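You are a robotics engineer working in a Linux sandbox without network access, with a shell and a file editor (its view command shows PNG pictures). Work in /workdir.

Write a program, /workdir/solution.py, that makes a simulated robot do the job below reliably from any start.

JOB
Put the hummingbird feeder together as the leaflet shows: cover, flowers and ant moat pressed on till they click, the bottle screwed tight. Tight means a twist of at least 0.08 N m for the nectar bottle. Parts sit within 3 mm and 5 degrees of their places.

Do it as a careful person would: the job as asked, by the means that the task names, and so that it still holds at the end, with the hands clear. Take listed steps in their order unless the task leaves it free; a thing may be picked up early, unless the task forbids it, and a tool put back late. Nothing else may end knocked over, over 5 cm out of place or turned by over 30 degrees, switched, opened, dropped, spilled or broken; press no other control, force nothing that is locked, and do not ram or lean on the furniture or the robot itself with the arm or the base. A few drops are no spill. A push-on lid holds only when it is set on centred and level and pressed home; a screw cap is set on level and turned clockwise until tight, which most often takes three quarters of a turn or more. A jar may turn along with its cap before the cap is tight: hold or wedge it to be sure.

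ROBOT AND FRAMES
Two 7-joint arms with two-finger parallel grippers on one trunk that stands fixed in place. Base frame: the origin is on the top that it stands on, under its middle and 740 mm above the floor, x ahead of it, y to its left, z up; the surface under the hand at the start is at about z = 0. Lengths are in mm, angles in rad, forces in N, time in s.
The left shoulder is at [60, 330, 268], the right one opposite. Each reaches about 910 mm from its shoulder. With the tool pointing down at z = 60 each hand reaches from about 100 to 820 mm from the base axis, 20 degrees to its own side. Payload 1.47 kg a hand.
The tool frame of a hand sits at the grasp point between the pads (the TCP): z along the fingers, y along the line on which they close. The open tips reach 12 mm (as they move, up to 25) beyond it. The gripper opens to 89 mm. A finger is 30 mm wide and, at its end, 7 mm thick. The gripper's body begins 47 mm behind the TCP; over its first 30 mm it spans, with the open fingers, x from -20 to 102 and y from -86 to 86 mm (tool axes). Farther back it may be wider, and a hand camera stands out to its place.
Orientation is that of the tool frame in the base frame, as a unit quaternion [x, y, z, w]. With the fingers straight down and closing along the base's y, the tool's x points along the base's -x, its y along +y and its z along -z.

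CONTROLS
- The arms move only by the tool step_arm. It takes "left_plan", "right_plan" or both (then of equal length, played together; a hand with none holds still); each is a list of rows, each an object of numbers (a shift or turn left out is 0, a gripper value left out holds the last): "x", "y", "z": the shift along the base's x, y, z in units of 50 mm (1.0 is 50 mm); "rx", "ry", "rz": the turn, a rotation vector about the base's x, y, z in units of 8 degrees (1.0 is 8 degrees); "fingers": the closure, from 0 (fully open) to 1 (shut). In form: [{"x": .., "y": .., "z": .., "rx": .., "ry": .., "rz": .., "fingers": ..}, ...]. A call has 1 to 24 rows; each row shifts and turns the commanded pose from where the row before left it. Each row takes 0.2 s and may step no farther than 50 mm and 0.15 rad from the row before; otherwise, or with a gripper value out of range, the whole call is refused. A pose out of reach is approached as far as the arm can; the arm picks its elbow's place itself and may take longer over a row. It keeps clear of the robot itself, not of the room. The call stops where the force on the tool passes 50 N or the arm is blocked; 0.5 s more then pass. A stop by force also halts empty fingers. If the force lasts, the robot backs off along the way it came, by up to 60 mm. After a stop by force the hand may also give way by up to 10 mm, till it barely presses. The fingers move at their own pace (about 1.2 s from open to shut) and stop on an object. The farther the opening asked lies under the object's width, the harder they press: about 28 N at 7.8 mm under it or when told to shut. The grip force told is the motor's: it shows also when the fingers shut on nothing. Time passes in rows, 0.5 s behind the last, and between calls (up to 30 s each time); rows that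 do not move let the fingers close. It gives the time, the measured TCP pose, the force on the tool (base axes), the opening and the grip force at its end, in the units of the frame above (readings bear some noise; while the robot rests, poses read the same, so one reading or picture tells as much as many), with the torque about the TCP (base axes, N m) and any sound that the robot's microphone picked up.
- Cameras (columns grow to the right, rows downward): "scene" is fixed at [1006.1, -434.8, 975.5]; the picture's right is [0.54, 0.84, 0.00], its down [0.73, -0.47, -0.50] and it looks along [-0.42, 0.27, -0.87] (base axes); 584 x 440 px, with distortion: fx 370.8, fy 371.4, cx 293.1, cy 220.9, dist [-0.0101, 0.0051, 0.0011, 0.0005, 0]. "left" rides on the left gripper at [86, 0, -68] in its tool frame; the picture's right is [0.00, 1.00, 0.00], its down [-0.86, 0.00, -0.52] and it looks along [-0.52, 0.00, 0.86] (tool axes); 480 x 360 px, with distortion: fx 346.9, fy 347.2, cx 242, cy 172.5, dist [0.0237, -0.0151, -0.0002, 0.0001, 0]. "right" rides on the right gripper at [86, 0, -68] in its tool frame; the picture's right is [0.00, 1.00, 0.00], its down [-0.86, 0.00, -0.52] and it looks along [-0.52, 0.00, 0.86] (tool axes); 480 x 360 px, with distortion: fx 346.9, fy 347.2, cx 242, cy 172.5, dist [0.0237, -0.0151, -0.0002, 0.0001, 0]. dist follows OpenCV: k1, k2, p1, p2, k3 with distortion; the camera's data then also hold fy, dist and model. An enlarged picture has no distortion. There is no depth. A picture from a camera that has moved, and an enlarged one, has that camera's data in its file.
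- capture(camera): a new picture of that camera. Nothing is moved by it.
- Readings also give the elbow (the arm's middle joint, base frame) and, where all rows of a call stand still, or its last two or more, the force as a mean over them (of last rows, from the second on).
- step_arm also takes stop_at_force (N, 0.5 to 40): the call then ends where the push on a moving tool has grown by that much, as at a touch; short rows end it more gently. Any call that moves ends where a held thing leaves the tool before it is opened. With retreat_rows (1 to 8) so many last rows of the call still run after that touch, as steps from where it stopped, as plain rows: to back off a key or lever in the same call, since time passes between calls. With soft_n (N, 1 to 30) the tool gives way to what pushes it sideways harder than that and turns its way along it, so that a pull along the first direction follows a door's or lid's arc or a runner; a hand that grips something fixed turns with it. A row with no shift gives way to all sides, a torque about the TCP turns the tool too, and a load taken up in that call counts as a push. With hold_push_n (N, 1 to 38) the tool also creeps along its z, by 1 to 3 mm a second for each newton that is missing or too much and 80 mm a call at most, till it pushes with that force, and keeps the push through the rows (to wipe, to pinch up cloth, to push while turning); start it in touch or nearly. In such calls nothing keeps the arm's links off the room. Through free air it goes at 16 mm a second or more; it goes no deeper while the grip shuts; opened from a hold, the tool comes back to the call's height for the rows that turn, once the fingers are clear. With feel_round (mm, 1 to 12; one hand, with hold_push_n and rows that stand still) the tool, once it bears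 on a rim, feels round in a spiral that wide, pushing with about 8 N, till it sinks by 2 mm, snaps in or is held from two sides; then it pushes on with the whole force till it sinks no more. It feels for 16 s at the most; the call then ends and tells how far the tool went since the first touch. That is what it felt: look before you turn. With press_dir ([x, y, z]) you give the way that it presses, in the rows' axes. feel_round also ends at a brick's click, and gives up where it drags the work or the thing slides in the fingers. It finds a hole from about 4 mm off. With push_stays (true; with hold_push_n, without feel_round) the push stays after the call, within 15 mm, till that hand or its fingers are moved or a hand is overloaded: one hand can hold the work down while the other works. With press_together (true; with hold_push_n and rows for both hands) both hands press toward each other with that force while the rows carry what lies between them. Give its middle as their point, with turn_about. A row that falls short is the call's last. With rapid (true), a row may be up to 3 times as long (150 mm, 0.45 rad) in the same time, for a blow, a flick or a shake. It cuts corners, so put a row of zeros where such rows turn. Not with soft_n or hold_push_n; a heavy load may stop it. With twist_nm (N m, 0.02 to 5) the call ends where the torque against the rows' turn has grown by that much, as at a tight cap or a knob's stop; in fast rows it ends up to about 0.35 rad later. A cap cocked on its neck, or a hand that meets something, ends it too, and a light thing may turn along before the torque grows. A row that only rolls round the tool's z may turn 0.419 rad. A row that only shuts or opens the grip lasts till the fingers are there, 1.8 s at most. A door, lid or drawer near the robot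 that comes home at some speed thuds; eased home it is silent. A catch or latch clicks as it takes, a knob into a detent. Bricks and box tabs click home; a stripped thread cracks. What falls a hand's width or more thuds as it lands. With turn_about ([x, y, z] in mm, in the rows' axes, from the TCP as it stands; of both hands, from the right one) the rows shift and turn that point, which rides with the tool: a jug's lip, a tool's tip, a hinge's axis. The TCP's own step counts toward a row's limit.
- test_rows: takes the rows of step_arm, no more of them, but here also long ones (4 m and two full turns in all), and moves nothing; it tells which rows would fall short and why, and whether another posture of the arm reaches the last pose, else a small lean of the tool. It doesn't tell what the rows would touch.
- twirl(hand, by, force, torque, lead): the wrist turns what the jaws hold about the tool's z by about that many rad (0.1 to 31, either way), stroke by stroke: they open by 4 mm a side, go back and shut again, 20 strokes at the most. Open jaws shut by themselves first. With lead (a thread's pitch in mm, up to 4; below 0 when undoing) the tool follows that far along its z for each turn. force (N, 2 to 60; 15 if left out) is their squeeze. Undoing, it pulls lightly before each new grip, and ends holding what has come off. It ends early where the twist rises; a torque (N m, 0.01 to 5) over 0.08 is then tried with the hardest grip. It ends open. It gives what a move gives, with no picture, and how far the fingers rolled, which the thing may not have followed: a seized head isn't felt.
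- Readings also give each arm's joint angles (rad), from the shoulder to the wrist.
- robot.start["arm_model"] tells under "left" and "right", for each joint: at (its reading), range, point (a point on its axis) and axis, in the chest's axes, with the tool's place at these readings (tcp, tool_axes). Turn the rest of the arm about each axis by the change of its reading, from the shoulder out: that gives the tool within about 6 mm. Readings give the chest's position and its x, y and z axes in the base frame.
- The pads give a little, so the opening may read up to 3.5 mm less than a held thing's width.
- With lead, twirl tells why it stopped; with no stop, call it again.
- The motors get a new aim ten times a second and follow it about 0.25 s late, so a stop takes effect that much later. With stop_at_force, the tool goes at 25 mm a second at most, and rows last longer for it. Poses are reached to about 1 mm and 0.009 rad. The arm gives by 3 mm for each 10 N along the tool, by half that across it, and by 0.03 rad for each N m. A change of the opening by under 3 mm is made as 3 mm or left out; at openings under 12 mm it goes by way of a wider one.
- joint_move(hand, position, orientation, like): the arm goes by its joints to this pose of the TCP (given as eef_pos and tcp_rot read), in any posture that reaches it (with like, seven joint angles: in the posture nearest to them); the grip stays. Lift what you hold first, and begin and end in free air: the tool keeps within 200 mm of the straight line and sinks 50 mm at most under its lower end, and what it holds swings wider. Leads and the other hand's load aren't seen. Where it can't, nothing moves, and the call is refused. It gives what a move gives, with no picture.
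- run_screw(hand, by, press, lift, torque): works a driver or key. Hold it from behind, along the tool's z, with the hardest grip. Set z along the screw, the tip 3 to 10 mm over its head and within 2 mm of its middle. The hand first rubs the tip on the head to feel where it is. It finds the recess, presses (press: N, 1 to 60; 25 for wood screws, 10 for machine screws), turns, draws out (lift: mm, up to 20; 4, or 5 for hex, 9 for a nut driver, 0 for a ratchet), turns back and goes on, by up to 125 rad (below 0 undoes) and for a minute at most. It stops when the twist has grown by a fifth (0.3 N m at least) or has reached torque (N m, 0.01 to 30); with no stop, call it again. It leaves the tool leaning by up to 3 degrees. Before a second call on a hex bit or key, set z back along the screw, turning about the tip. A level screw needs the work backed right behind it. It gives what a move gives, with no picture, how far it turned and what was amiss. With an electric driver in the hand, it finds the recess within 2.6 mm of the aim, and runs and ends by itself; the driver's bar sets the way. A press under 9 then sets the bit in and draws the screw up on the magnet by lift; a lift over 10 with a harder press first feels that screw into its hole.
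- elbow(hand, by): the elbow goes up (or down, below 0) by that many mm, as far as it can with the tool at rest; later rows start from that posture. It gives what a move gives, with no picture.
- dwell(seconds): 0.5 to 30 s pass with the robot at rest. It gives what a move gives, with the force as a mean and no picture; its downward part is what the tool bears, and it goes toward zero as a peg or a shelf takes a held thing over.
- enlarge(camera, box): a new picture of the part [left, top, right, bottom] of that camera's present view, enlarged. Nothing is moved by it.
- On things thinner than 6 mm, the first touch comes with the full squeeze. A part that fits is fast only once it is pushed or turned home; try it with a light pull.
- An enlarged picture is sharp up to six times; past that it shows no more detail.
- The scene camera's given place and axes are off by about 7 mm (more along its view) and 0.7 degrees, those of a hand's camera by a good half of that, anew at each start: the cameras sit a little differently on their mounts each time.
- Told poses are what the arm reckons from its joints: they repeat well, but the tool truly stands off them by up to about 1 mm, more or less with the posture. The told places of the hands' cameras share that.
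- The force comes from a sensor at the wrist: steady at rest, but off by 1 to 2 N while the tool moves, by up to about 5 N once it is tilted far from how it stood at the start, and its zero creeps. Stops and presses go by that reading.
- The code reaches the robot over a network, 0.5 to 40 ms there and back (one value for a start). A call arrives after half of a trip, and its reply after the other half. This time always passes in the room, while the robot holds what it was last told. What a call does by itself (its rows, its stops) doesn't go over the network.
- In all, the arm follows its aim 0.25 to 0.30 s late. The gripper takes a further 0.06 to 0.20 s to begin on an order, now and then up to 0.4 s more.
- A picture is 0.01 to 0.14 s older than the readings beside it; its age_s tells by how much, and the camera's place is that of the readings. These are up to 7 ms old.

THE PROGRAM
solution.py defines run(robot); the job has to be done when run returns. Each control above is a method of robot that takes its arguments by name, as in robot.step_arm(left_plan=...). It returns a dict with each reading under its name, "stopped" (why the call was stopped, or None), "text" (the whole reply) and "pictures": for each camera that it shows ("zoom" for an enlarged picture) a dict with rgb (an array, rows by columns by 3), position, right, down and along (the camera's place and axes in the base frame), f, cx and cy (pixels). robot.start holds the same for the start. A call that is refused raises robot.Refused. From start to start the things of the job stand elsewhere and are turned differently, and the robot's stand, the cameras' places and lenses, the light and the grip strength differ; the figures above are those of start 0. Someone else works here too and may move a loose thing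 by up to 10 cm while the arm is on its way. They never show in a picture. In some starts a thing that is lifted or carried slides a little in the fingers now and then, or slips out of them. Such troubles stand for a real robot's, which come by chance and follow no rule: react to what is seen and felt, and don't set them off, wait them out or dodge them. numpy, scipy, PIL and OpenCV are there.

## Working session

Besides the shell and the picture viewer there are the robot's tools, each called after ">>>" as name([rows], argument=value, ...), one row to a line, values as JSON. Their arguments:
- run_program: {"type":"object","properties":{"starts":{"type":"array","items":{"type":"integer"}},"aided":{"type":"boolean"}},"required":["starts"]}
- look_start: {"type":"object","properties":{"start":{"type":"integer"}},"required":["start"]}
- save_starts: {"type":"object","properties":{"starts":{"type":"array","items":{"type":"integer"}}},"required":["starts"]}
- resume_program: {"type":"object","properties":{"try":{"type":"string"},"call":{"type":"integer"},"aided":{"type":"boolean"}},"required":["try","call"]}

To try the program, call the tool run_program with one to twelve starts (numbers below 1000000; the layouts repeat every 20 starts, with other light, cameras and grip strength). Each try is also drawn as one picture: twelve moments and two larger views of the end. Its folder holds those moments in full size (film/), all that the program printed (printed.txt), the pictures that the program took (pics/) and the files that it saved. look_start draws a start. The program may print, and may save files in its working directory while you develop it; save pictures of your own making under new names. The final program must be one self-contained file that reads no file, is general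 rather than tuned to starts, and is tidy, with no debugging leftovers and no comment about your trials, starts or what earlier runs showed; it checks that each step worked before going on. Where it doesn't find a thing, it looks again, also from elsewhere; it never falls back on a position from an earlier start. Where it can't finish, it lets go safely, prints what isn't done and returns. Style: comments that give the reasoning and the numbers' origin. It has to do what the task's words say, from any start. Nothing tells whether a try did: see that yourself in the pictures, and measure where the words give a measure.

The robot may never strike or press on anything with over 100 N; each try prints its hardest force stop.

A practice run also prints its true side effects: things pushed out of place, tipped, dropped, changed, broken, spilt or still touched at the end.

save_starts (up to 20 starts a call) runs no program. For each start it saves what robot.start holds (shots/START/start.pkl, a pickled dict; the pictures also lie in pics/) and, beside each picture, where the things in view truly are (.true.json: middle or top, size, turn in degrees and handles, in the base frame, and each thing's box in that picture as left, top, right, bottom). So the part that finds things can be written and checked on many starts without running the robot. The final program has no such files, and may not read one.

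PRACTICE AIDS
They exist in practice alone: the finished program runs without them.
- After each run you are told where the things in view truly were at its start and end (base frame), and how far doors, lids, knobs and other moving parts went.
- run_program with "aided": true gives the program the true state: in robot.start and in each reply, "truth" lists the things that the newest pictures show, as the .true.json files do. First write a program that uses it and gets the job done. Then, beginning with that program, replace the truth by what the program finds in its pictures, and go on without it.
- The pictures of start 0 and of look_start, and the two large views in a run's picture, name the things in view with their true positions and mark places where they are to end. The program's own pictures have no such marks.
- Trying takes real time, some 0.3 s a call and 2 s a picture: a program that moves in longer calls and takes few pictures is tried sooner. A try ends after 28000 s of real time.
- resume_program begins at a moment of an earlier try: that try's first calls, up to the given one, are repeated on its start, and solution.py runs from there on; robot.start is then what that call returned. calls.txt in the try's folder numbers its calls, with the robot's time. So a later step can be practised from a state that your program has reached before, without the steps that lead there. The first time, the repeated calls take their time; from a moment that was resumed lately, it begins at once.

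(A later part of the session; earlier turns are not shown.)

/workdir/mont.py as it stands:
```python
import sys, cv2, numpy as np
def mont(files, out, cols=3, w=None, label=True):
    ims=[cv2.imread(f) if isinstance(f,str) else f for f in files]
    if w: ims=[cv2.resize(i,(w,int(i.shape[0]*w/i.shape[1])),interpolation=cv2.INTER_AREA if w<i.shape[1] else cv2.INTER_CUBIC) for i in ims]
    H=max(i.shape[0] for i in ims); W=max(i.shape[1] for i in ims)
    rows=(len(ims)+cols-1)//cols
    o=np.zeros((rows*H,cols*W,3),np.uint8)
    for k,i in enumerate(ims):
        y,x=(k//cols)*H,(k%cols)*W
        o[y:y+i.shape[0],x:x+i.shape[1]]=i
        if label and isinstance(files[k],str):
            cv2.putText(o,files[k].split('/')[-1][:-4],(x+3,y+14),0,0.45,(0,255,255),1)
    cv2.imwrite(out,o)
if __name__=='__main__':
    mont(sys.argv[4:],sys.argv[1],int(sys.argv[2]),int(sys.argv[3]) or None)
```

```bash
cd /workdir; cat src/60_job.py
```

```text
# ---------------------------------------------------------------- the job

LIFT = 55.0
HOVER = 25.0  # how far over the feeder a part waits while both are measured
PRESSES = 12, 19, 26, 32, 38  # N, rising so that no part gets more than it needs to click
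TRIES = 8


@dataclass
class Held:
    part: Part
    hand: str
    grip: Grip
    pose: tuple  # the part's, in the tool frame
    width: float  # what the jaws read when they had shut on it
    origin: tuple  # the tool's pose then


@dataclass
class Target:
    """Somewhere to put a part: a seat in the feeder, or else a place on the table."""
    place: np.ndarray
    tilt: float = 0.0  # None for as it lay
    cost: float = 0.0
    seat: np.ndarray = None


def pick_ways(part, grip):
    """Ways in to the part and up with it, and their costs: the jaws had best close level."""
    grasps = [compose(part.pose, pose) for pose in grip.poses]
    ways = [[drawn_back(grasp, part.kind.back), grasp, shifted(grasp, LIFT * Z)] for grasp in grasps]
    return ways, np.array([1.5 * abs(grasp[1][2, 1]) for grasp in grasps])


def put_rotations(held, tilt):
    """The rotations in which a held part can be put down at a tilt, or without one as it lay."""
    if tilt is None:
        return [turn(yaw * Z) @ held.origin[1] @ held.pose[1] for yaw in around(16)]
    axis = held.pose[1][:, 2]
    across = unit(np.cross(Y, axis))
    jaws_level = np.c_[across, np.cross(axis, across), axis].T @ held.pose[1]
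    return [rotation @ jaws_level for each in {tilt, -tilt} for rotation in leaning(each, around(16))]


def put_ways(held, targets):
    """Ways down to the targets with a held part and back without it, and their costs."""
    kind, gripper, ways, costs = held.part.kind, hand_balls(held.grip.opening), [], []
    for target in targets:
        for rotation in put_rotations(held, target.tilt):
            lying = kind.shape.standing(rotation, target.place, target.place[2])
            tool = compose(lying, invert(held.pose))
            # Where the fingers would meet the table first, the part drops the last few mm.
            lowest = (tool[0][2] + gripper[:, :3] @ tool[1][2] - gripper[:, 3]).min()
            drop = np.clip(1.5 - lowest, 0, 6)
            tool = shifted(tool, drop * Z)
            ways.append([shifted(tool, (kind.entry + HOVER) * Z), tool, drawn_back(tool, kind.back)])
            # A part whose top leans toward the robot is the easier to take again.
            lean = rotation[:, 2] * (1, 1, 0)
            costs.append(target.cost + 0.1 * drop + 0.5 * (length(lean) + lean @ unit(target.place)))
    return ways, np.array(costs)


class Job:
    """The steps of the leaflet. Each is a method that says whether it is done, and is called again
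    till it is, so that after any mishap the work goes on from what is then seen."""

    def __init__(self, robot):
        self.rig = Rig(robot)
        self.table = Table(self.rig)
        self.held = None
        self.home = set()  # the parts that have clicked or are tight

    def run(self):
        table = self.table
        steps = [('finding the parts', self.find_parts, 1),
                 ('the ring', self.lay_ring, 1),
                 ('the cover', lambda: self.click_in([table.cover]), 1),
                 ('the flowers', lambda: self.click_in(table.flowers), 3),
                 ('the bottle', self.screw_in, 1),
                 ('the ant moat', lambda: self.click_in([table.moat]), 1)]
        while steps and self.persist(*steps[0]):
            del steps[0]
        self.persist('clearing the hands', self.clear_hands, 1)
        print('Not done: ' + ', '.join(step[0] for step in steps) if steps else 'The feeder is assembled.')

    def persist(self, name, step, patience):
        mishap = False
        for _ in range(TRIES * patience):
            try:
                if mishap:
                    self.recover()
                    mishap = False
                if step():
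                    return True
            except (Failed, self.rig.robot.Refused) as why:
                print(f'{name}: {why}')
                mishap = True
        return False

    # ------------------------------------------------------------ the steps

    def find_parts(self):
        """Lifts both hands over the leaflet's height first, as its place is not known yet."""
        for hand in HANDS:
            pose = self.rig.pose(hand)
            if pose[0][2] < 325:
                self.rig.line(hand, shifted(pose, (330 - pose[0][2]) * Z))
        self.table.take_stock()
        return True

    def lay_ring(self):
        """Stands the basin where both hands can work on it, and lays the ring over it."""
        table = self.table
        basin, ring = table.basin, table.ring
        if basin not in table.mounted:
            table.locate(basin)
            here = basin.pose[0] * (1, 1, 0)
            site, cost = table.free_spot(basin, here, 120)
            if table.spot_costs(here[None], basin, 120, ring)[0] > cost + 1 and self.move(basin, site):
                return False
            table.frame = here, np.eye(3)
            table.mount(basin, np.zeros(3))
        table.locate(ring)
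        # The ring gives no click. It is on when it is seen to lie level on the basin's flange.
        seat = table.seats(ring)[0]
        off = ring.pose[0] - table.place_of(seat)
        if abs(off[2]) < 2 and length(off[:2]) < 12 and tilt_of(ring.pose) < 0.03:
            table.mount(ring, seat)
            table.note(ring, ring.pose, ring.view)
            return True
        if self.bring(ring):
            self.release()
            table.unmount(ring)
        return False

    def click_in(self, parts):
        """Gets one more of the parts home, and says whether that was the last."""
        table = self.table
        part = min((each for each in parts if each not in self.home),
                   key=lambda each: (each not in table.mounted, each.pose is None, each.tries))
        part.tries += 1
        clicks = self.rig.clicks
        if part not in table.mounted:
            table.locate(part)
            if not self.bring(part):
                return False
            self.press(self.held.hand, part, clicks)
            self.release()
        if self.rig.clicks == clicks:
            self.tamp(part, clicks)
        self.settle(part)
        return self.home.issuperset(parts)

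    def screw_in(self):
        """Stands the bottle in the cover's boss, takes it anew from above and turns it tight."""
        table = self.table
        if table.bottle not in table.mounted:
            table.locate(table.bottle)
            if not self.bring(table.bottle):
                return False
            self.release()
        self.screw(table.bottle)
        self.settle(table.bottle)
        return True

    def clear_hands(self):
        self.recover()
        for hand in sorted(HANDS, key=lambda each: each in self.rig.parked):
            self.rig.park(hand)
        return True

    def settle(self, part):
        self.table.mount(part, self.table.mounted[part] * (1, 1, 0) + part.kind.seat * Z)
        self.home.add(part)

    # ------------------------------------------------------------ taking and putting down

    def pick_space(self, part, hand, grip, planning=False):
        at, rotation = part.pose
        snags = [(*(at + rotation @ (x, y, 0))[:2], radius, at[2] + top)
                 for x, y, radius, top in part.kind.snags]
        return self.rig.space(hand, grip.opening, part, np.reshape(snags, (-1, 4)), planning=planning)

    def plan(self, part, targets):
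        """The hand, grip and target that cost least from taking a part to putting it, or None."""
        options = [(grip.cost + 0.4 * rank + part.misses.count((hand, grip)), hand, grip, target)
                   for rank, hand in enumerate(self.rig.free_hands(part.place))
                   for grip in part.kind.grips for target in targets
                   if grip.seats or target.seat is None]
        best, least, picks = None, np.inf, {}
        for cost, hand, grip, target in sorted(options, key=lambda each: each[0] + each[3].cost):
            if cost + target.cost + 0.3 > least:
                break  # no later option can be much better
            if (hand, grip) not in picks:
                ways, costs = pick_ways(part, grip)
                space = self.pick_space(part, hand, grip, planning=True)
                costs = costs + space.postures(ways, least_gap=0.5)[0]
                picks[hand, grip] = costs.min(), Held(part, hand, grip, invert(grip.poses[costs.argmin()]),
                                                      grip.width, ways[costs.argmin()][1])
            taking, held = picks[hand, grip]
            if cost + target.cost + taking + 0.3 < least:
                ways, costs = put_ways(held, [target])
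                space = self.rig.space(hand, grip.opening, part, planning=True)
                cost += taking + (space.postures(ways, least_gap=0.5)[0] + costs).min()
                if cost < least:
                    best, least = (hand, grip, target), cost
        return best

    def rests(self, part, place):
        return [Target(place, tilt, 3 * rank) for rank, tilt in enumerate((*part.kind.lay, None))]

    def handy_spot(self, part, near):
        return self.table.free_spot(part, near, part.shape.size / 2 + 45)[0]

    def bring(self, part):
        """Takes a part into its seat and keeps hold of it there. If no grip allows that, it is only
        laid down more handily, and the answer is False."""
        table = self.table
        plan = self.plan(part, [Target(table.place_of(seat), seat=seat) for seat in table.seats(part)])
        if plan is not None:
            self.pick(part, *plan[:2])
            self.insert(plan[2].seat)
        elif not self.move(part, self.handy_spot(part, part.place)):
            raise NoWay(f'no hand can take the {part.name} where it lies')
        return plan is not None

    def move(self, part, place):
        plan = self.plan(part, self.rests(part, place))
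        if plan is not None:
            self.pick(part, *plan[:2])
            self.put_down(self.rests(part, place))
        return plan is not None

    def pick(self, part, hand, grip):
        rig, table = self.rig, self.table
        rig.use(hand)
        rig.fingers(hand, grip.opening)
        part.misses.append((hand, grip))  # if it is needed again, this grip did not do
        choice = rig.reach(hand, *pick_ways(part, grip), self.pick_space(part, hand, grip), 0.5)
        if not table.confirm(part, hand):
            part.misses.pop()
            table.lose(part)
            raise Failed(f'the {part.name} is no longer as it was')
        grasp = compose(part.pose, grip.poses[choice])
        rig.line(hand, drawn_back(grasp, part.kind.back - 10))
        if rig.feel(hand, grasp, 5) > 3:
            raise Failed(f'the fingers met something on their way to the {part.name}')
        rig.fingers(hand, 0)
        width = rig.width(hand)
        if not 0.6 * grip.width < width < grip.width + 4:
            rig.fingers(hand, grip.opening)
            raise Failed(f'the fingers missed the {part.name}')
        self.held = Held(part, hand, grip, invert(grip.poses[choice]), width, grasp)
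        table.note(part, None)
        self.note_load()
        self.lift()
        if self.look_in_hand() < 0.4:
            raise Failed(f'the {part.name} is not in the fingers as it should be')

    def lift(self):
        """Straight up, or from under an overhang first out sideways, just off the table."""
        rig, hand = self.rig, self.held.hand
        at, rotation = rig.pose(hand)
        space = rig.space(hand)
        shifts = np.array([reach * heading(way) for reach in (0, 40, 80, 120) for way in around(16)])
        rotations = np.tile(rotation, (len(shifts), 1, 1))
        gaps = [space.tool_gaps(at + part * shifts + up * Z, rotations)
                for part, up in ((1, LIFT), (0.25, 10), (0.5, 10), (1, 10))]
        if gaps[0][0] < 0:
            merit = np.minimum(gaps[0], 10) + np.minimum(gaps[1:], 3).sum(0)
            shift = shifts[np.argmax(merit - np.linalg.norm(shifts, axis=1) / 40)]
            for step in (10 * Z, 10 * Z + shift):
                rig.feel(hand, (at + step, rotation), 5)
            at = at + shift
        rig.line(hand, (at + LIFT * Z, rotation))
        self.check_hold()

    def holding(self):
        return self.rig.width(self.held.hand) > 0.7 * self.held.width

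    def check_hold(self):
        if not self.holding():
            raise Failed(f'the {self.held.part.name} slipped out')

    def note_load(self):
        (at, rotation), balls = self.held.pose, self.held.part.shape.balls
        self.rig.load[self.held.hand] = np.c_[at + balls[:, :3] @ rotation.T, balls[:, 3]]

    def look_in_hand(self):
        """Measures the held part. It counts as slid only if that fits clearly better."""
        held, shape = self.held, self.held.part.shape
        middle = shape.middle(compose(self.rig.pose(held.hand), held.pose))
        view = self.rig.close_up(held.hand, middle, shape.size + 20)
        guess = compose(view.tool, held.pose)
        firm = fit(shape, guess, [view], (1.5, 0.5, 1.5, 0.005, 0.02, 0.02), (3, 2, 1.2), view.tool[1])
        slid = fit(shape, guess, [view], (5, 1, 5, 0.03, 0.2, 0.05), (8, 5, 3, 2, 1.2), view.tool[1])
        pose, share = slid if slid[1] > firm[1] + 0.08 else firm
        if share > 0.4:
            held.pose = compose(invert(view.tool), pose)
            self.note_load()
        return share

    def carry(self, ways, costs):
        """Takes the held part to the top of the best of the ways, and returns that way's bottom."""
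        held = self.held
        self.rig.use(held.hand)
        space = self.rig.space(held.hand, held.grip.opening, loaded=False)
        choice = self.rig.reach(held.hand, ways, costs, space, -1)
        self.check_hold()
        return ways[choice][1]

    def put_down(self, targets):
        """Sets the held part on the table, if need be back where it came from."""
        held = self.held
        try:
            goal = self.carry(*put_ways(held, targets))
        except NoWay:
            goal = self.carry([[shifted(held.origin, LIFT * Z), held.origin]], 0)
        self.rig.feel(held.hand, goal)
        self.release()

    def release(self):
        """Opens the fingers and draws back. A part that is not mounted is guessed to be below."""
        rig, held = self.rig, self.held
        part, tool = held.part, rig.pose(held.hand)
        rig.fingers(held.hand, held.grip.opening)
        self.held, rig.load[held.hand] = None, NO_BALLS
        if part not in self.table.mounted:
            pose = compose(tool, held.pose)
            self.table.guess(part, part.shape.middle(pose), pose[1])
        rig.line(held.hand, drawn_back(tool, part.kind.back))

    def recover(self):
        """After a mishap: gets the hands out of tight places, and empty."""
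        rig = self.rig
        if self.held and (not self.holding() or self.held.part in self.table.mounted):
            self.release()
        for hand in HANDS:
            pose = rig.pose(hand)
            if rig.space(hand, loaded=False).gaps(rig.joints(hand))[0] < 15 and pose[0][2] < 250:
                loaded = len(rig.load[hand])
                rig.feel(hand, shifted(pose, LIFT * Z) if loaded else drawn_back(pose, 70), 10)
        if self.held:
            spot = self.handy_spot(self.held.part, rig.pose(self.held.hand)[0])
            self.put_down(self.rests(self.held.part, spot))

    # ------------------------------------------------------------ joining

    def insert(self, seat):
        """Lowers the held part into its seat, as far as it goes without force."""
        rig, table, held = self.rig, self.table, self.held
        part, hand, kind = held.part, held.hand, held.part.kind
        self.carry(*put_ways(held, [Target(table.place_of(seat))]))
        # The chamfers catch a part from 2 mm off; after two misses it is tried that far aside.
        for aside in (0 * X, 0 * X, 2.5 * X, -2.5 * X, 2.5 * Y, -2.5 * Y):
            self.look_in_hand()
            if not table.track(hand, held):
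                table.locate(table.anchor)
                self.carry(*put_ways(held, [Target(table.place_of(seat))]))
                self.look_in_hand()
            rotation = rig.pose(hand)[1] @ held.pose[1]
            upright = swing(rotation[:, 2], Z) @ rotation
            goal = compose((table.place_of(seat) + aside, upright), invert(held.pose))
            for gap in (HOVER / 2, 5):  # the second move takes up what the first one missed by
                rig.line(hand, shifted(goal, (kind.entry + gap) * Z))
            rig.feel(hand, shifted(goal, -1 * Z))
            self.check_hold()
            if rig.pose(hand)[0][2] - goal[0][2] < kind.loose + 3:
                if part is table.cover:
                    table.frame = table.frame[0], upright
                table.mount(part, seat + kind.loose * Z)
                return
            rig.line(hand, shifted(goal, (kind.entry + HOVER) * Z))
        raise Failed(f'the {part.name} does not go in')

    def press(self, hand, part, clicks):
        """Bears down till the part clicks or the fingers slide down it, then eases off."""
        rig = self.rig
        lowest = rig.pose(hand)[0][2] - part.kind.loose - 2
        for force in PRESSES:
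            if rig.clicks > clicks or rig.pose(hand)[0][2] < lowest:
                break
            rig.push(hand, force)
        rig.push(hand, 1.5)

    def come_above(self, part, opening, height, rise):
        """Brings a hand, fingers down, over a mounted part. Returns it and the pose in which the
        finger tips are at a height over the part's foot."""
        rig, table = self.rig, self.table

        def goal(rotation):
            return part.pose[0] + (height + tip_reach(opening)) * Z, rotation

        for hand in rig.free_hands(part.place):
            rig.use(hand)
            rig.fingers(hand, opening)
            poses = [goal(turn(yaw * Z) @ DOWN) for yaw in around(12)]
            try:
                choice = rig.reach(hand, [[shifted(pose, rise * Z), pose] for pose in poses],
                                   space=rig.space(hand, without=part), least_gap=-1)
            except NoWay:
                continue
            if not table.track(hand):
                table.locate(table.anchor)
                raise Failed('the feeder was not where it had been')
            rig.line(hand, shifted(goal(poses[choice][1]), (rise - 10) * Z))
            return hand, goal(poses[choice][1])
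        raise NoWay(f'no hand gets over the {part.name}')

    def tamp(self, part, clicks):
        """Presses a part home with the finger tips on its top, where they cannot slide."""
        rig = self.rig
        hand, goal = self.come_above(part, *part.kind.tamp, 35)
        rig.feel(hand, shifted(goal, -5 * Z))
        touch = rig.pose(hand)
        if abs(touch[0][2] - goal[0][2]) < 3.5:
            self.press(hand, part, clicks)
            if rig.clicks == clicks:
                # Past hold_push_n's 38 N: the arm gives 1.6 N for each mm that it is sent too far.
                rig.feel(hand, shifted(touch, -3 * Z))
                rig.step(hand, [{'z': -2 / 50}] * 14)
        rig.line(hand, shifted(touch, 35 * Z))
        if rig.clicks == clicks:
            self.table.unmount(part)
            raise Failed(f'the {part.name} does not click')

    def screw(self, bottle):
        """Turns the bottle clockwise in strokes of the wrist. The push keeps the thread in mesh and
        wedges the feeder on the table, which then holds about 0.2 N m against the turning."""
        rig = self.rig
        hand, goal = self.come_above(bottle, 72, 75, 70)
        standing = rig.feel(hand, goal) < 3
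        first, last = rig.free_roll(hand, bottle)
        zero, turned, tight = rig.twist(hand), 0.0, False
        while standing and not tight and turned < 32:
            rig.roll(hand, first - rig.spin(hand), 0.41)
            rig.fingers(hand, 0)
            standing = abs(rig.width(hand) - 54) < 3
            if standing:
                # Tight comes after about 13 rad. Far past that, the feeder must be turning along.
                push = 15 if turned < 19 else 21
                if rig.roll(hand, last - 0.9 - first, 0.21, hold_push_n=push, twist_nm=0.06):
                    tight = self.tighten(hand, push, zero)
                turned += max(rig.spin(hand) - first, 1)
                rig.push(hand, 1.5)
            rig.fingers(hand, 72)
        rig.line(hand, shifted(rig.pose(hand), 70 * Z))
        if not standing:
            self.table.unmount(bottle)
            raise Failed('the bottle does not stand in the cover')
        if not tight:
            raise Failed('the bottle does not get tight')

    def tighten(self, hand, push, zero):
        """Turns on in small steps, as a stop by twist gives a little back, till the twist is twice
        the 0.08 N m that is asked, or has stayed well over it."""
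        over = 0
        for _ in range(8):
            self.rig.roll(hand, 0.1, 0.21, hold_push_n=push)
            twist = abs(self.rig.twist(hand) - zero)
            over = over + 1 if twist > 0.105 else 0
            if twist > 0.155 or over == 4:
                return True
        return False


def run(robot):
    Job(robot).run()
```

```bash
cd /workdir; cat dev/vw.py dev/h1.py dev/sub.py dev/fall.sh; cat dev/fake.py; ls runs/016_start0 runs/016_start0/ov | head -40
```

```text
"""loads views.pkl of a run into View objects of the present source"""
import pickle, glob, types, numpy as np, cv2, sys
np.set_printoptions(precision=2, suppress=True, linewidth=200)
S = types.ModuleType('S'); sys.modules['S'] = S
exec(compile(''.join(open(f).read() for f in sorted(glob.glob('/workdir/src/*.py'))), 'S', 'exec'), S.__dict__)
def load(run):
    views, fits = {}, []
    with open(f'/workdir/runs/{run}/views.pkl', 'rb') as f:
        while True:
            try: k, d = pickle.load(f)
            except Exception: break
            if k == 'view': views[d['id']] = d
            else: fits.append(d)
    return views, fits
def view(d, correction=None):
    v = S.View.__new__(S.View); v.__dict__.update(d); v.rgb = cv2.imdecode(d['png'], 1)
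    if correction is not None: v.at, v.axes = S.compose(v.told, correction)
    if not hasattr(v, 'far'): v.far = np.inf
    return v
def draw(v, shape=None, pose=None, text='', mask=True):
    im = np.ascontiguousarray(v.rgb[:, :, ::-1]).copy()
    if mask: im[v.robot_mask > 0] = im[v.robot_mask > 0] * 0.75 + (40, 10, 0)
    if shape is not None:
        loc = S.contour(shape, pose, v, 5)[0]; W = pose[0] + loc @ pose[1].T
        for u, ok in zip(v.project(W), v.shows(W)):
            if abs(u).max() < 3000: cv2.circle(im, tuple(np.round(u * 8).astype(int).tolist()), 8, (0, 255, 0) if ok else (255, 0, 0), -1, shift=3)
    cv2.putText(im, text, (4, 20), 0, .6, (0, 255, 255), 2)
    return im
def mont(ims, cols, out='/workdir/v/a.png', w=480):
    ims = [cv2.resize(i, (w, w * 3 // 4), interpolation=cv2.INTER_AREA) for i in ims]
    while len(ims) % cols: ims.append(np.zeros_like(ims[0]))
    cv2.imwrite(out, np.vstack([np.hstack(ims[i:i + cols]) for i in range(0, len(ims), cols)]))
"""re-runs recognise on all logged identify/confirm close-ups; prints those that are off"""
from vw import *
import sys,re,time,collections,multiprocessing
def board_pose(run):
    l=[x for x in open(f'/workdir/runs/{run}/log.txt') if 'BOARD' in x][0]
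    m=re.search(r'BOARD \[([^\]]*)\] (-?\d+)',l); c=np.array(m.group(1).split(),float)
    return c*(1,1,0), S.turn(np.radians(float(m.group(2)))*S.Z)
def one(run):
    V,F=load(run); C=pickle.load(open(f'/workdir/runs/{run}/calib.pkl','rb')); B=board_pose(run); out=[]; rng=np.random.default_rng(0); seen=collections.Counter()
    for f in F:
        w,name=f['name'].split('_')
        if w not in sys.argv[1].split(',') or name not in sys.argv[2].split(','): continue
        d=V[f['id']]; v=view(d,C[d['hand']]); kind=S.KINDS[name]
        T=[t for t in d['truth'] if name in t['name'] and t['foot_top_z'][0]<25]
        if not T: continue
        t=min(T,key=lambda t:S.length(t['centre']-kind.shape.middle(f['pose']))); c=np.array(t['centre'])
        if S.length(v.project(c)-v.size/2)>130: continue
        key=(name,tuple(c//8),tuple(v.at//40)); seen[key]+=1
        if seen[key]>1: continue
        v.far=v.depth(c); v.hide(S.BOARD,B,before=c)
        def floors(p):
            if name=='ring' and t['foot_top_z'][0]>15: return [18.4]
            ins=(S.vec(172.5,35)-np.abs(((p-B[0])@B[1])[:2])).min()
            return [12.]*(ins>-10).item()+[0.]*(ins<10).item()
        near=c+np.r_[rng.uniform(-8,8,2),0]; t0=time.process_time()
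        pose,share=S.recognise(kind,v,near,floors)
        e=kind.shape.middle(pose)-c; tilt=np.degrees(S.tilt_of(pose))
        bad=S.length(e[:2])>3 or abs(e[2])>3 or abs(tilt-t['tilt'])>6 or share<kind.enough+0.1
        out.append((run,f['id'],w,name,e,tilt,t['tilt'],share,bad,time.process_time()-t0,draw(v,kind.shape,pose,'%s %d %.2f'%(run[-2:],f['id'],share)) if bad else None))
    return out
if __name__=='__main__':
    R=sum(multiprocessing.Pool(2).map(one,sys.argv[3:],1),[])
    for r in R:
        if r[8]: print(*r[:5],'tilt %.0f/%d share %.2f'%r[5:8])
    for n in sorted({r[3] for r in R}):
        g=[r for r in R if r[3]==n]; ok=[r for r in g if not r[8]]
        print(n,len(g),'bad',len(g)-len(ok),'rms',np.sqrt(np.mean([r[4]**2 for r in ok],0)),'share',np.percentile([r[7] for r in ok],(5,25,50)),'cpu %.2f'%np.mean([r[9] for r in g]))
    ims=[r[10] for r in R if r[8]][:20]
    if ims: mont(ims,4 if len(ims)<13 else 5,w=380)
def sub(f,a,b):
    f='/workdir/'+f; s=open(f).read(); assert s.count(a)==1,(f,a,s.count(a)); open(f,'w').write(s.replace(a,b))
#!/bin/bash
# fall.sh seed: the fake on all layouts
cd /workdir/dev; python3 -c "import data"; (timeout 570 python3 fake.py 0,1,2,3,4,5,6,7,8,9 $1 > /tmp/a.txt 2>&1 &) ; sleep 2; timeout 560 python3 fake.py 10,11,12,13,14,15,16,17,18,19 $1 > /tmp/b.txt 2>&1; while pgrep -f "fake.py 0,1" >/dev/null; do sleep 1; done; cat /tmp/a.txt /tmp/b.txt | sed 's/"The feeder is assembled."/OK/; s/calls=[0-9]* pics=[0-9]* //' | cut -c1-330
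# dry run on a kinematic stand-in with oracle vision: python3 fake.py 0,1,2 [seed] [-v]
import os; os.environ['OMP_NUM_THREADS']='1'; os.environ['OPENBLAS_NUM_THREADS']='1'
from data import *
import time, json, traceback
LAY=pickle.load(open('/workdir/dev/layouts.pkl','rb')); V='-v' in sys.argv
class Dummy:
    def __init__(s): s.tool=None
    def shows(s,p): return np.ones(len(p))
    def pixels_per_mm(s,p): return 1
class Fake:
    class Refused(Exception): pass
    def __init__(s,i,seed):
        s.start=pickle.load(open(f'/workdir/shots/{i}/start.pkl','rb')); rng=s.rng=np.random.default_rng(seed*100+i)
        s.q={h:np.array(s.start[h+'_joint angles']) for h in HANDS}; s.w={h:89. for h in HANDS}; s.t=0; s.n=0; s.pics=0; s.things=[]; s.ev=[]; s.turned=0; s.carried=None
        for name,c,size,yaw,tilt in LAY[i]:
            c=np.array(c,float)
            if 'leaflet' in name:
                if i==3:
                    f='/workdir/dev/tall3.pkl'
                    if not os.path.exists(f):
                        D=load('006_start3')[3]; C=corrections(D); W=[mk(v,C[v['camera']]) for v in D['views'] if v['tag'][:4]=='pair' and v['camera']!='scene']
                        pickle.dump(REAL_TALL(list(zip(W[::2],W[1::2]))),open(f,'wb'))
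                    s.tall=pickle.load(open(f,'rb')); continue
                a=heading(yaw); b=np.cross(Z,a); b=b*np.sign(b@(c-np.r_[LAY[i][0][1]])); c[2]=0
                co=np.array([c-215*a-100*b,c+215*a-100*b,c+215*a+75*b+270*Z,c-215*a+75*b+270*Z]); s.tall=co,leaflet_columns(co); continue
            k=[k for k in KINDS if k in name or k[:6] in name][0]; K=KINDS[k]
            if k=='bottle': R=leaning(np.pi/2,[yaw+np.pi*(seed%2)])[0]
            elif tilt: R=leaning(np.radians(tilt),[rng.uniform(0,6.3)])[0]
            else: R=turn(yaw*Z)
            s.things.append([K,K.shape.standing(R,c,12 if k=='flower' and c[2]>20 else 0),None])
        while sum(t[0].name=='flower' for t in s.things)<4:
            c=np.array([t[1][0] for t in s.things if t[0].name=='flower'][0])+np.r_[rng.uniform(-120,120,2),0]; c[2]=0
            if ball_gaps(c[None,None],0,np.vstack([t[0].shape.columns(t[1])[:,[0,1,3,2]]*(1,1,0,1) for t in s.things]+[[(0,0,0,60),(60,330,0,70),(60,-330,0,70)]]))[0]>17:
                s.things.append([KINDS['flower'],FLOWER.standing(leaning(rng.choice([0,.72,2.16]),[rng.uniform(0,6.3)])[0],c),None])
        if not any(t[0].name=='moat' for t in s.things): s.things.append([KINDS['moat'],(vec(250,0,0),np.eye(3)),None]); s.ev.append('(moat made up)')
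    def true(s,part):
        for t in s.things:
            if t[2] is part: return t
        for t in s.things:
            if t[2] is None and t[0] is part.kind: t[2]=part; return t
    def rep(s,**kw):
        r=dict(dict(stopped=None,text='',time_s=round(s.t,1)),**kw); s.n+=1
        for h in HANDS:
            p,R=tool_at(h,s.q[h]); r.update({h+'_eef_pos':p,h+'_tcp_rot':Rotation.from_matrix(R).as_quat(),h+'_joint angles':s.q[h],h+'_gripper_width':s.w[h],h+'_wrist_torque':[0,0,.2*(s.turned>13 and s.w[h]<60)]})
        return r
    def joint_move(s,hand,position,orientation,like): s.t+=1+abs(s.q[hand]-like).max(); s.q[hand]=np.array(like); return s.rep()
    def step_arm(s,**kw):
        job=s.job; heard=None; stopped=None
        if 'stop_at_force' in kw and sys._getframe(4).f_code.co_name=='tamp':
            k=[k for k in kw if 'plan' in k][0]; kw[k]=kw[k]+[{'z':.1}]
        for h in HANDS:
            for row in kw.get(h+'_plan',[]):
                if 'fingers' in row:
                    w=89*(1-row['fingers']); p,R=tool_at(h,s.q[h])
                    if w<1:
                        t=min(s.things,key=lambda t:min([length(compose(t[1],g)[0]-p) for G in t[0].grips for g in G.poses]+[999]))
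                        d,G=min([(length(compose(t[1],g)[0]-p),G.width) for G in t[0].grips for g in G.poses])
                        if job.table.bottle in job.table.mounted and job.table.bottle not in job.home: w=54
                        elif d<2: w=G; s.carried=(t,compose(invert((p,R)),t[1]))
                    elif s.carried:
                        t,rel=s.carried; s.carried=None; pose=compose((p,R),rel)
                        if t[2] not in job.table.mounted:
                            tl=tilt_of(pose)
                            if t[0].name=='flower' and tl>.1: pose=FLOWER.standing(leaning(.72 if tl<1.5 else 2.16,[azimuth(-pose[1][:,2])])[0],FLOWER.middle(pose))
                            else: pose=t[0].shape.standing(pose[1],t[0].shape.middle(pose))
                        t[1]=pose
                    s.t+=abs(s.w[h]-w)/74+.2; s.w[h]=w; continue
                g=lambda *k:np.array([row.get(x,0) for x in k],float)
                p,R=tool_at(h,s.q[h]); p=p+50*g('x','y','z'); R=turn(np.radians(8*g('rx','ry','rz')))@R
                q,ok=solve_joints(h,p[None],R[None],s.q[h][None])
                if not ok[0] and (abs(tool_at(h,q[0])[0]-p).max()>1 or abs(q[0]-s.q[h]).max()>1): s.ev.append('SHORT')
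                else: s.q[h]=q[0]
                s.t+=max(.2,length(g('x','y','z'))*2*('stop_at_force' in kw))
                if 'hold_push_n' in kw and 'rz' in row:
                    s.turned-=np.radians(8*row['rz'])
                    if s.turned>13 and 'twist_nm' in kw: stopped='twist'; break
        if kw.get('hold_push_n',0)>(25 if not s.carried or s.carried[0][0].name!='moat' else 99): heard='snap'
        s.t+=.5; return s.rep(heard=heard,stopped=stopped)
REAL_TALL=S.tall_things
def patch(f):
    def pic(*a): f.pics+=1; return Dummy()
    S.Rig.capture=S.Rig.close_up=pic; S.Rig.calibrate=lambda *a:None
    S.tall_things=lambda pairs:f.tall
    def spot(self,views,parts,bounds=None):
        for p in parts:
            t=f.true(p)
            if t: c=p.shape.middle(t[1]); self.guess(p,c+np.r_[f.rng.normal(0,4,2),0],t[1][1] if p.name in('board','bottle') else np.eye(3)); self.standing_room.append(c[:2])
    S.Table.spot=spot
    S.Table.refine_board=lambda self,*a:self.note(self.board,f.true(self.board)[1],1)
    def see(self,part,hand): f.pics+=1; self.note(part,f.true(part)[1],1); return True
    S.Table.identify=S.Table.confirm=see
    S.Table.track=lambda self,*a:bool(pic())
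    S.Job.look_in_hand=lambda self:pic() and 1.
    def plan(self,part,targets):
        t0=time.process_time(); r=PLAN(self,part,targets); dt=time.process_time()-t0
        if r: g=r[1]; f.ev.append(f"{part.name[:3]}{'>' if r[2].seat is not None else '~'}{r[0][0]}{np.degrees(angle_between(-g.poses[0][1][:,2],Z)):.0f}"+(f'/{r[2].tilt}'+'R'*(g.cost>=4) if r[2].seat is None else '')+(f'[{dt:.0f}s]' if dt>3 else ''))
        else: f.ev.append(f'{part.name[:3]}X'+(f'[{dt:.0f}s]' if dt>3 else ''))
        return r
    S.Job.plan=plan; S.print=lambda *a:f.ev.append('"'+' '.join(map(str,a))+'"')
PLAN=S.Job.plan
if __name__=='__main__':
  for i in (range(20) if sys.argv[1]=='all' else map(int,sys.argv[1].split(','))):
    f=Fake(i,int(sys.argv[2])); patch(f); t0=time.process_time(); f.job=S.Job(f)
    try: f.job.run()
    except Exception: traceback.print_exc()
    ev=[e for k,e in enumerate(f.ev) if e not in f.ev[:k] or 'flo' in e[:3] and 'X' not in e]
    print(i,f't={f.t:.0f} calls={f.n} pics={f.pics} cpu={time.process_time()-t0:.0f} site={f.job.table.frame[0][:2].round()}',*ev,flush=True)
runs/016_start0:
calib.pkl
calls.txt
film
film.png
log.txt
ov
pics
printed.txt
solution.py
views.pkl

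runs/016_start0/ov:
021_identify_basin.jpg
022_confirm_basin.jpg
023_hand_basin.jpg
024_identify_basin.jpg
025_identify_ring.jpg
026_confirm_ring.jpg
027_hand_ring.jpg
028_hand_ring.jpg
029_track_basin.jpg
030_identify_ring.jpg
031_identify_cover.jpg
032_confirm_cover.jpg
033_hand_cover.jpg
034_hand_cover.jpg
035_track_ring.jpg
036_identify_ring.jpg
037_hand_cover.jpg
038_identify_flower.jpg
039_identify_moat.jpg
040_confirm_flower.jpg
041_identify_flower.jpg
042_confirm_flower.jpg
043_hand_flower.jpg
044_hand_flower.jpg
045_track_cover.jpg
046_identify_flower.jpg
047_confirm_flower.jpg
```

```bash
cd /workdir; cut -c1-170 runs/016_start3/log.txt | sed -n 1,400p | grep -v "survey\|calib\|park" | head -120
```

```text
  1.0   #1 line<find_parts<persist l [454.   88.5 329.6] tilt 0 F [ 0.1  0.1 -0.2] Tz 0.0 w 89.0 q7 2.60   
 31.5 SPOT basin [374.  -46.   19.2] v24
 31.5 SPOT ring [606.    2.    9.1] v24
 31.5 SPOT cover [ 802. -218.   15.] v24
 31.5 SPOT bottle [150.   2.  27.] v24
 31.5 SPOT moat [242.  90.  28.] v24
 31.5 SPOT board [ 118.  -110.    27.5] v24
 31.5 SPOT flower [  82.  -130.    24.4] v24
 31.5 SPOT flower [ 198.  -206.    12.3] v24
 31.5 SPOT flower [ 134.  -190.    12.3] v24
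 31.5 SPOT flower [ -26.  -158.    12.3] v24
 31.5 leaflet [[701.0, 105.0, 0.0], [394.0, 451.0, 0.0], [202.0, 281.0, 207.0], [508.0, -65.0, 207.0]] tall 608
 31.5 BOARD [ 108.1 -112.4   27.5] 0 ['0.53', '0.43']
 38.1   #44 leg<reach<aim r [371.5 -45.6 198.2] tilt 16 F [ 1.  -0.4 -0.6] Tz 0.02 w 89.0 q7 1.00   
 39.0   #45 leg<reach<aim r [371.4 -46.2 157.9] tilt 15 F [ 0.6 -0.3 -0.5] Tz 0.02 w 89.0 q7 1.04   
 39.0 SEE identify basin v25 [379.2 -46.   19.3] tilt 0.0 low 0.1 share 0.96 err [ 2.2 -1.  -0.7] tilt 0 
 39.0 PLAN basin ('right', 'grip 0', array([ 370., -225.,    0.]), 0.0, False) cpu 0.1
 41.1   #47 fingers<pick<move r [371.4 -46.1 158.3] tilt 16 F [ 0.7 -0.4 -0.4] Tz 0.01 w 22.1 q7 1.04   
 42.3   #48 leg<reach<pick r [ 363.  -101.2  102.3] tilt 0 F [-0.2 -0.2 -0.1] Tz 0.0 w 22.1 q7 0.94   
 42.3 SEE confirm basin v26 [379.  -46.1  19.3] tilt 0.0 low 0.1 share 0.93 err [ 2.  -1.1 -0.7] tilt 0 
 43.1   #50 line<pick<move r [ 361.9 -100.6   93.1] tilt 0 F [-0.2  0.1 -0.4] Tz 0.0 w 22.1 q7 0.96   
 45.5   #51 feel<pick<move r [ 362.7 -101.3   47.6] tilt 0 F [-0.2  0.4  0.2] Tz 0.0 w 22.1 q7 0.93   
 46.9   #52 fingers<pick<move r [ 362.8 -101.4   47.6] tilt 0 F [-0.1  0.4  0.1] Tz -0.01 w 6.1 q7 0.93   
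 48.0   #53 feel<lift<pick r [ 362.4 -101.4   57.5] tilt 0 F [ 0.4  0.2 -0.9] Tz 0.0 w 6.1 q7 0.94   
 50.1   #54 feel<lift<pick r [ 322.6 -102.4   57.6] tilt 0 F [ 0.3 -0.1 -0.9] Tz 0.0 w 6.1 q7 1.01   
 51.1   #55 line<lift<pick r [ 322.6 -100.6  103.6] tilt 0 F [ 0.4  0.1 -0.6] Tz -0.01 w 6.1 q7 1.00   
 51.1 HAND basin v27 d [0.4 0.2 0.3] [ 0.  -0.1  0.2] shares ['0.93', '0.90'] err [ 1.2 -0.6 -0.9] tilt 0
 53.0   #57 leg<reach<carry r [ 369.6 -282.8   72.5] tilt 0 F [ 0.5  0.  -0.8] Tz 0.0 w 6.1 q7 0.15   
 54.5   #58 feel<put_down<move r [ 369.1 -281.8   48.4] tilt 0 F [ 0.3  0.1 -0.5] Tz -0.01 w 6.1 q7 0.16   
 55.7   #59 fingers<release<put_down r [ 369.1 -281.8   48.3] tilt 0 F [0.2 0.  0.2] Tz 0.0 w 22.1 q7 0.16   
 56.7   #60 line<release<put_down r [ 368.8 -281.4  103.7] tilt 0 F [ 0.1  0.2 -0.4] Tz 0.0 w 22.1 q7 0.16   
 59.0   #61 leg<reach<aim r [ 368.9 -192.1  154.5] tilt 1 F [ 0.   0.1 -0.1] Tz 0.0 w 22.1 q7 -1.18   
 59.0 SEE identify basin v28 [ 369.3 -223.4   19.3] tilt 0.0 low 0.1 share 0.96 err [ 0.3  1.6 -0.7] tilt 0 
 62.0   #63 leg<reach<aim r [ 500.  -117.9  229.9] tilt 0 F [ 0.3  0.  -0.3] Tz -0.01 w 22.1 q7 0.45   
 64.5   #64 leg<reach<aim r [606.2 -44.1 168.3] tilt 2 F [0.  0.  0.1] Tz 0.0 w 22.1 q7 2.06   
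 64.5 SEE identify ring v29 [613.6   8.9   9.1] tilt 0.0 low -0.0 share 0.73 err [-0.4 -1.1 -0.9] tilt 0 
 64.5 PLAN ring ('right', 'grip 0', array([ 369.3, -223.4,   18.4]), 0.0, True) cpu 0.1
 66.1   #66 fingers<pick<bring r [606.  -44.1 168.4] tilt 2 F [-0.1  0.  -0.1] Tz 0.0 w 18.9 q7 2.06   
 68.8   #67 leg<reach<pick r [ 499.6 -118.2  229. ] tilt 0 F [0.2 0.1 0.1] Tz 0.0 w 18.9 q7 0.45   
 70.4   #68 leg<reach<pick r [659.  -64.9  86.7] tilt 0 F [0.3 0.  0.1] Tz 0.0 w 18.9 q7 -0.12   
 70.4 SEE confirm ring v30 [613.7   9.    9. ] tilt 0.0 low -0.1 share 0.75 err [-0.3 -1.  -1. ] tilt 0 
 71.2   #70 line<pick<bring r [661.1 -63.2  76.8] tilt 0 F [ 0.4  0.4 -0.2] Tz 0.0 w 18.9 q7 -0.15   
 73.6   #71 feel<pick<bring r [660.5 -63.6  31.3] tilt 0 F [0.1 0.2 0.1] Tz 0.0 w 18.9 q7 -0.15   
 75.0   #72 fingers<pick<bring r [660.3 -63.8  31.4] tilt 0 F [ 0.   0.3 -0.2] Tz 0.0 w 7.0 q7 -0.15   
 76.1   #73 feel<lift<pick r [660.7 -63.7  42. ] tilt 0 F [ 0.4 -0.2 -0.5] Tz -0.01 w 7.0 q7 -0.15   
 78.2   #74 feel<lift<pick r [660.1 -23.5  40.9] tilt 0 F [-0.3  0.  -0.7] Tz 0.03 w 7.0 q7 -0.10   
 79.2   #75 line<lift<pick r [659.8 -24.3  86.7] tilt 0 F [-0.2 -0.3 -0.8] Tz 0.01 w 7.0 q7 -0.10   
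 79.2 HAND ring v31 d [ 3.  -0.5 -0.2] [-0.3 -1.8  0.2] shares ['0.89', '1.00'] err [0.8 0.8 4.4] tilt 4
 84.3   #77 leg<reach<carry r [658.5 -21.3 147.7] tilt 4 F [ 0.8 -0.4 -1.4] Tz -0.02 w 8.3 q7 -0.17   
 87.3   #78 leg<reach<carry r [216.   28.4 587.7] tilt 35 F [ 2.1 -0.4 -0.7] Tz 0.18 w 10.2 q7 -0.50   
 89.9   #79 leg<reach<carry r [ 456.6 -226.3   94.5] tilt 2 F [ 0.3  0.  -0.6] Tz -0.01 w 8.3 q7 -1.37   
 89.9 HAND ring v32 d [0. 0. 0.] [0. 0. 0.] shares ['0.11', '0.20'] err [ -8.3 -14.7  22.7] tilt 34
 89.9 SEE track basin v33 [ 368.4 -224.9   19.2] tilt 0.0 low 0.0 share 0.08 err [107.4  62.1  -0.8] tilt 0 LOW
 97.7   #83 leg<reach<aim l [ 368.5 -256.3  154.5] tilt 1 F [ 0.  -0.1  0.1] Tz 0.0 w 89.0 q7 0.48   
 97.7 SEE identify basin v34 [ 333.  -260.7   19.2] tilt 0.0 low -0.0 share 0.05 err [74.  28.3 -0.8] tilt 0 LOW
 99.6   #85 leg<reach<aim l [ 368.9 -265.7  295.4] tilt 16 F [-0.1  0.1  0.2] Tz 0.0 w 89.0 q7 0.56   
 99.6 SPOT basin [ 255.3 -289.4   19.2] v35
 99.6 leaflet [[701.0, 105.0, 0.0], [394.0, 451.0, 0.0], [202.0, 281.0, 207.0], [508.0, -65.0, 207.0]] tall 608
103.0   #87 leg<reach<aim l [ 257.2 -289.2  157.8] tilt 15 F [-0.1  0.1  0.1] Tz 0.0 w 89.0 q7 2.01   
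103.0 SEE identify basin v36 [ 259.1 -289.2   19.3] tilt 0.0 low 0.1 share 0.89 err [ 0.1 -0.2 -0.7] tilt 0 
103.0 SEE identify flower v37 [ 193.3 -201.6   12.3] tilt 0.0 low -0.0 share 0.99 err [ 0.3  0.4 -0.7] tilt 0 
106.3 REFUSED joint_move leg<reach<carry it found no way there; nothing moved
108.0   #91 leg<leg<reach r [ 402.3 -363.3  333.9] tilt 1 F [-0.3 -0.2 -0.1] Tz 0.01 w 8.0 q7 -1.63   
109.7   #92 leg<leg<reach r [ 341.4 -259.3   94.4] tilt 2 F [ 0.2  0.6 -0.2] Tz 0.01 w 7.0 q7 -1.77   
109.7 HAND ring v38 d [-2.7 -0.5 -2.5] [-0.5  7.  -0.2] shares ['0.23', '0.64'] err [ 1.2 -6.7  2.4] tilt 24
110.8   #94 line<insert<bring r [ 339.7 -253.9   78.8] tilt 6 F [-0.3  0.7  1. ] Tz -0.02 w 6.7 q7 -1.57   
111.5   #95 line<insert<bring r [ 339.9 -254.1   71.6] tilt 5 F [-0.3  0.3  1.3] Tz -0.03 w 6.7 q7 -1.55   
112.5   #96 feel<insert<bring r [ 339.9 -254.7   69.6] tilt 5 F [-0.1  0.4 -0.4] Tz 0.0 w 6.7 q7 -1.56  STOP stopped in row 1 (right hand): the force on the tool changed 
113.3   #97 line<insert<bring r [ 338.5 -254.1   91.5] tilt 5 F [-0.1  0.  -0.5] Tz 0.01 w 6.7 q7 -1.59   
113.3 HAND ring v39 d [ 0.1 -0.2 -0.1] [-0.  -0.1 -0.1] shares ['0.72', '0.70'] err [ 0.2 -2.  -6.3] tilt 10
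113.3 SEE track basin v40 [ 267.6 -292.8   19.4] tilt 0.1 low 0.2 share 0.81 err [ 0.6  1.2 -0.6] tilt 0 
114.2   #100 line<insert<bring r [ 349.  -257.8   78.2] tilt 5 F [-0.5 -0.1 -0.6] Tz 0.02 w 6.7 q7 -1.59   
115.0   #101 line<insert<bring r [ 348.4 -257.6   72.1] tilt 6 F [0.5 0.5 2.4] Tz 0.04 w 6.7 q7 -1.57   
116.6   #102 feel<insert<bring r [ 349.4 -257.9   44.8] tilt 5 F [ 1.  -0.1  2.4] Tz 0.09 w 6.7 q7 -1.55   
117.8   #103 fingers<release<lay_ring r [ 347.8 -257.8   43.7] tilt 5 F [-0.4 -0.1  0. ] Tz 0.01 w 18.9 q7 -1.54   
118.7   #104 line<release<lay_ring r [ 349.3 -253.   100.3] tilt 5 F [0.  0.2 0. ] Tz 0.0 w 18.9 q7 -1.60   
122.5   #105 leg<reach<aim r [ 267.5 -287.5  193.9] tilt 16 F [ 0.5  0.2 -0.4] Tz 0.03 w 18.9 q7 0.96   
122.5 SEE identify ring v41 [ 265.2 -286.8   27.4] tilt 0.0 low 18.3 share 0.98 err [ 1.2  1.2 -0.6] tilt 0 
127.6   #107 leg<reach<aim r [214.8  28.3 587.3] tilt 35 F [ 2.3 -0.3 -0.6] Tz 0.19 w 18.9 q7 -0.49   
130.4   #108 leg<reach<aim r [ 674.6 -144.7  222.4] tilt 13 F [ 0.4 -0.2  0. ] Tz 0.01 w 18.9 q7 -2.19   
130.4 SEE identify cover v42 [ 810.5 -221.6   14.9] tilt 0.0 low -0.1 share 0.99 err [-0.5  1.4 -0.1] tilt 0 
130.4 PLAN cover ('right', 'grip 1', array([ 267.6, -292.8,   30. ]), 0.0, True) cpu 0.2
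132.2   #110 fingers<pick<bring r [ 674.3 -144.4  222.4] tilt 13 F [ 0.3 -0.1 -0.1] Tz 0.01 w 49.9 q7 -2.19   
133.5   #111 leg<reach<pick r [ 787.9 -214.8   93.2] tilt 23 F [ 1.1 -0.4 -0.3] Tz 0.02 w 49.9 q7 -2.47   
133.5 SEE confirm cover v43 [ 810.6 -222.1   14.9] tilt 0.0 low -0.1 share 0.97 err [-0.4  0.9 -0.1] tilt 0 
134.5   #113 line<pick<bring r [ 792.8 -217.4   84.6] tilt 23 F [ 0.9 -0.3 -0.3] Tz 0.01 w 49.9 q7 -2.47   
136.9   #114 feel<pick<bring r [ 808.2 -221.4   43.2] tilt 23 F [ 1.2 -0.4 -0.1] Tz 0.01 w 49.9 q7 -2.47   
138.8   #115 fingers<pick<bring r [ 808.3 -221.7   43.2] tilt 23 F [ 1.3 -1.2  0.6] Tz 0.04 w 37.8 q7 -2.48   
140.1   #116 line<lift<pick r [ 808.5 -221.5   97.4] tilt 23 F [ 0.6 -0.1 -0.6] Tz 0.0 w 37.8 q7 -2.50   
140.1 HAND cover v44 d [-1.2  0.   0.5] [-0.1  0.5  0.1] shares ['0.99', '0.99'] err [-0.5  0.7 -0.7] tilt 0
143.5   #118 leg<reach<carry r [ 270.6 -290.1  106. ] tilt 23 F [-1.3  0.8 -0.5] Tz 0.1 w 37.8 q7 -0.33   
143.5 HAND cover v45 d [ 0.3 -0.1 -0.2] [-0.   0.1 -0.1] shares ['0.86', '0.87'] err [0.4 0.5 0.1] tilt 0
143.5 SEE track ring v46 [ 263.1 -290.9   27.5] tilt 0.0 low 18.4 share 0.16 err [-0.9 -2.9 -0.5] tilt 0 LOW
149.7   #122 leg<reach<aim l [ 314.3 -292.8  187.6] tilt 1 F [0.2 0.1 0.6] Tz 0.01 w 89.0 q7 -1.20   
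149.7 SEE identify ring v47 [ 263.7 -287.6   27.4] tilt 0.0 low 18.2 share 1.00 err [-0.3  0.4 -0.6] tilt 0 
154.7   #125 leg<reach<carry r [ 266.9 -286.6  105.7] tilt 24 F [-1.1  0.8 -0.3] Tz 0.09 w 37.8 q7 -0.10   
154.7 HAND cover v48 d [-0.  -0.1 -0.2] [ 0.  -0.2  0.1] shares ['0.85', '0.85'] err [ 1.2 -0.3  0. ] tilt 1
155.5   #127 line<insert<bring r [ 266.4 -286.6   94.3] tilt 23 F [-1.   1.  -0.5] Tz 0.1 w 37.8 q7 -0.10   
156.3   #128 line<insert<bring r [ 267.2 -286.    85.9] tilt 23 F [-1.1  1.2  0.1] Tz 0.1 w 37.8 q7 -0.10   
157.7   #129 feel<insert<bring r [ 267.1 -286.7   74. ] tilt 23 F [-1.1  1.2  0.7] Tz 0.1 w 37.8 q7 -0.10  STOP stopped in row 1 (right hand): the force on the tool chang
158.7   #130 push<press<click_in r [ 267.7 -286.5   73.5] tilt 23 F [-4.3  1.4 13. ] Tz 0.11 w 37.8 q7 -0.10 12  
159.7   #131 push<press<click_in r [ 268.3 -286.4   72.5] tilt 23 F [-4.6  1.5 15.7] Tz 0.11 w 37.8 q7 -0.10 19  heard: snap
160.6   #132 push<press<click_in r [ 266.6 -287.    72.6] tilt 23 F [-1.1  1.8  0.6] Tz 0.12 w 37.8 q7 -0.10 1.5  
161.8   #133 fingers<release<click_in r [ 266.7 -287.1   72.5] tilt 23 F [-1.3  1.1  0.1] Tz 0.11 w 49.9 q7 -0.11   
162.8   #134 line<release<click_in r [ 287.  -278.6  123.5] tilt 23 F [-0.5  0.9  0.2] Tz 0.06 w 49.9 q7 -0.10   
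164.9   #135 leg<reach<aim r [  81.9 -102.6  108.6] tilt 13 F [-0.4  0.3 -0.2] Tz 0.02 w 49.9 q7 -0.08   
164.9 SEE identify flower v49 [  87.1 -128.6   24. ] tilt 40.5 low 12.0 share 0.92 err [0.1 0.4 0. ] tilt 41 
164.9 PLAN flower ('left', 'grip 2', array([ 258. , -330.1,   45. ]), 0.0, True) cpu 0.7
171.8   #139 fingers<pick<bring l [248.6 421.7 557.5] tilt 0 F [-0.1  0.   0.1] Tz 0.0 w 24.3 q7 -2.68   
178.7   #140 leg<reach<pick l [ 138.6 -167.4   76.4] tilt 55 F [0.1 0.  0.1] Tz 0.02 w 24.3 q7 2.69   
178.7 SEE confirm flower v50 [  87.2 -129.4   22.9] tilt 40.9 low 10.6 share 0.83 err [ 0.2 -0.4 -1.1] tilt 41 
179.6   #142 line<pick<bring l [ 132.8 -164.2   70.3] tilt 55 F [-0.1 -0.1  0.8] Tz -0.01 w 24.3 q7 2.63   
182.0   #143 feel<pick<bring l [ 103.  -140.8   43.5] tilt 55 F [0.1 0.  0.3] Tz 0.02 w 24.3 q7 2.67   
183.3   #144 fingers<pick<bring l [ 103.  -140.7   43.6] tilt 55 F [0.3 0.3 0.7] Tz 0.05 w 14.1 q7 2.67   
184.4   #145 line<lift<pick l [ 102.2 -141.    97.6] tilt 55 F [-0.3  0.2 -0.2] Tz 0.01 w 14.1 q7 2.63   
184.4 HAND flower v51 d [ 1.1  0.  -0.5] [ 0.1  0.1 -0.1] shares ['0.97', '0.99'] err [ 1.  -0.5 -0.5] tilt 41
187.8   #147 leg<reach<carry l [ 177.8 -153.9  100.1] tilt 37 F [0.  0.3 0.2] Tz 0.02 w 14.1 q7 1.96   
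188.8   #148 leg<reach<carry l [ 206.4 -162.9   93.3] tilt 32 F [0.  0.1 0.1] Tz 0.0 w 14.1 q7 1.93   
191.1   #149 leg<reach<carry l [ 315.8 -294.2  221.1] tilt 2 F [-0.3  0.3  0.1] Tz 0.01 w 14.1 q7 0.56   
192.5   #150 leg<reach<carry l [ 259.1 -328.2  119.8] tilt 14 F [-0.1  0.   0. ] Tz 0.01 w 14.1 q7 0.84   
```

```bash
cd /workdir; python3 mont.py v/a.png 3 560 runs/016_start3/ov/029* runs/016_start3/ov/030* runs/016_start3/ov/031* runs/016_start3/ov/032* runs/016_start3/pics/000_scene.png runs/016_start0/ov/035* 2>&1; ls runs/016_start3/pics | head -5; ls runs/016_start3/film
```

```text
000_left.json
000_left.png
000_right.json
000_right.png
000_scene.json
00_0s.png
01_24s.png
02_46s.png
03_69s.png
04_90s.png
05_117s.png
06_144s.png
07_180s.png
08_215s.png
09_275s.png
10_325s.png
11_409s.png
```

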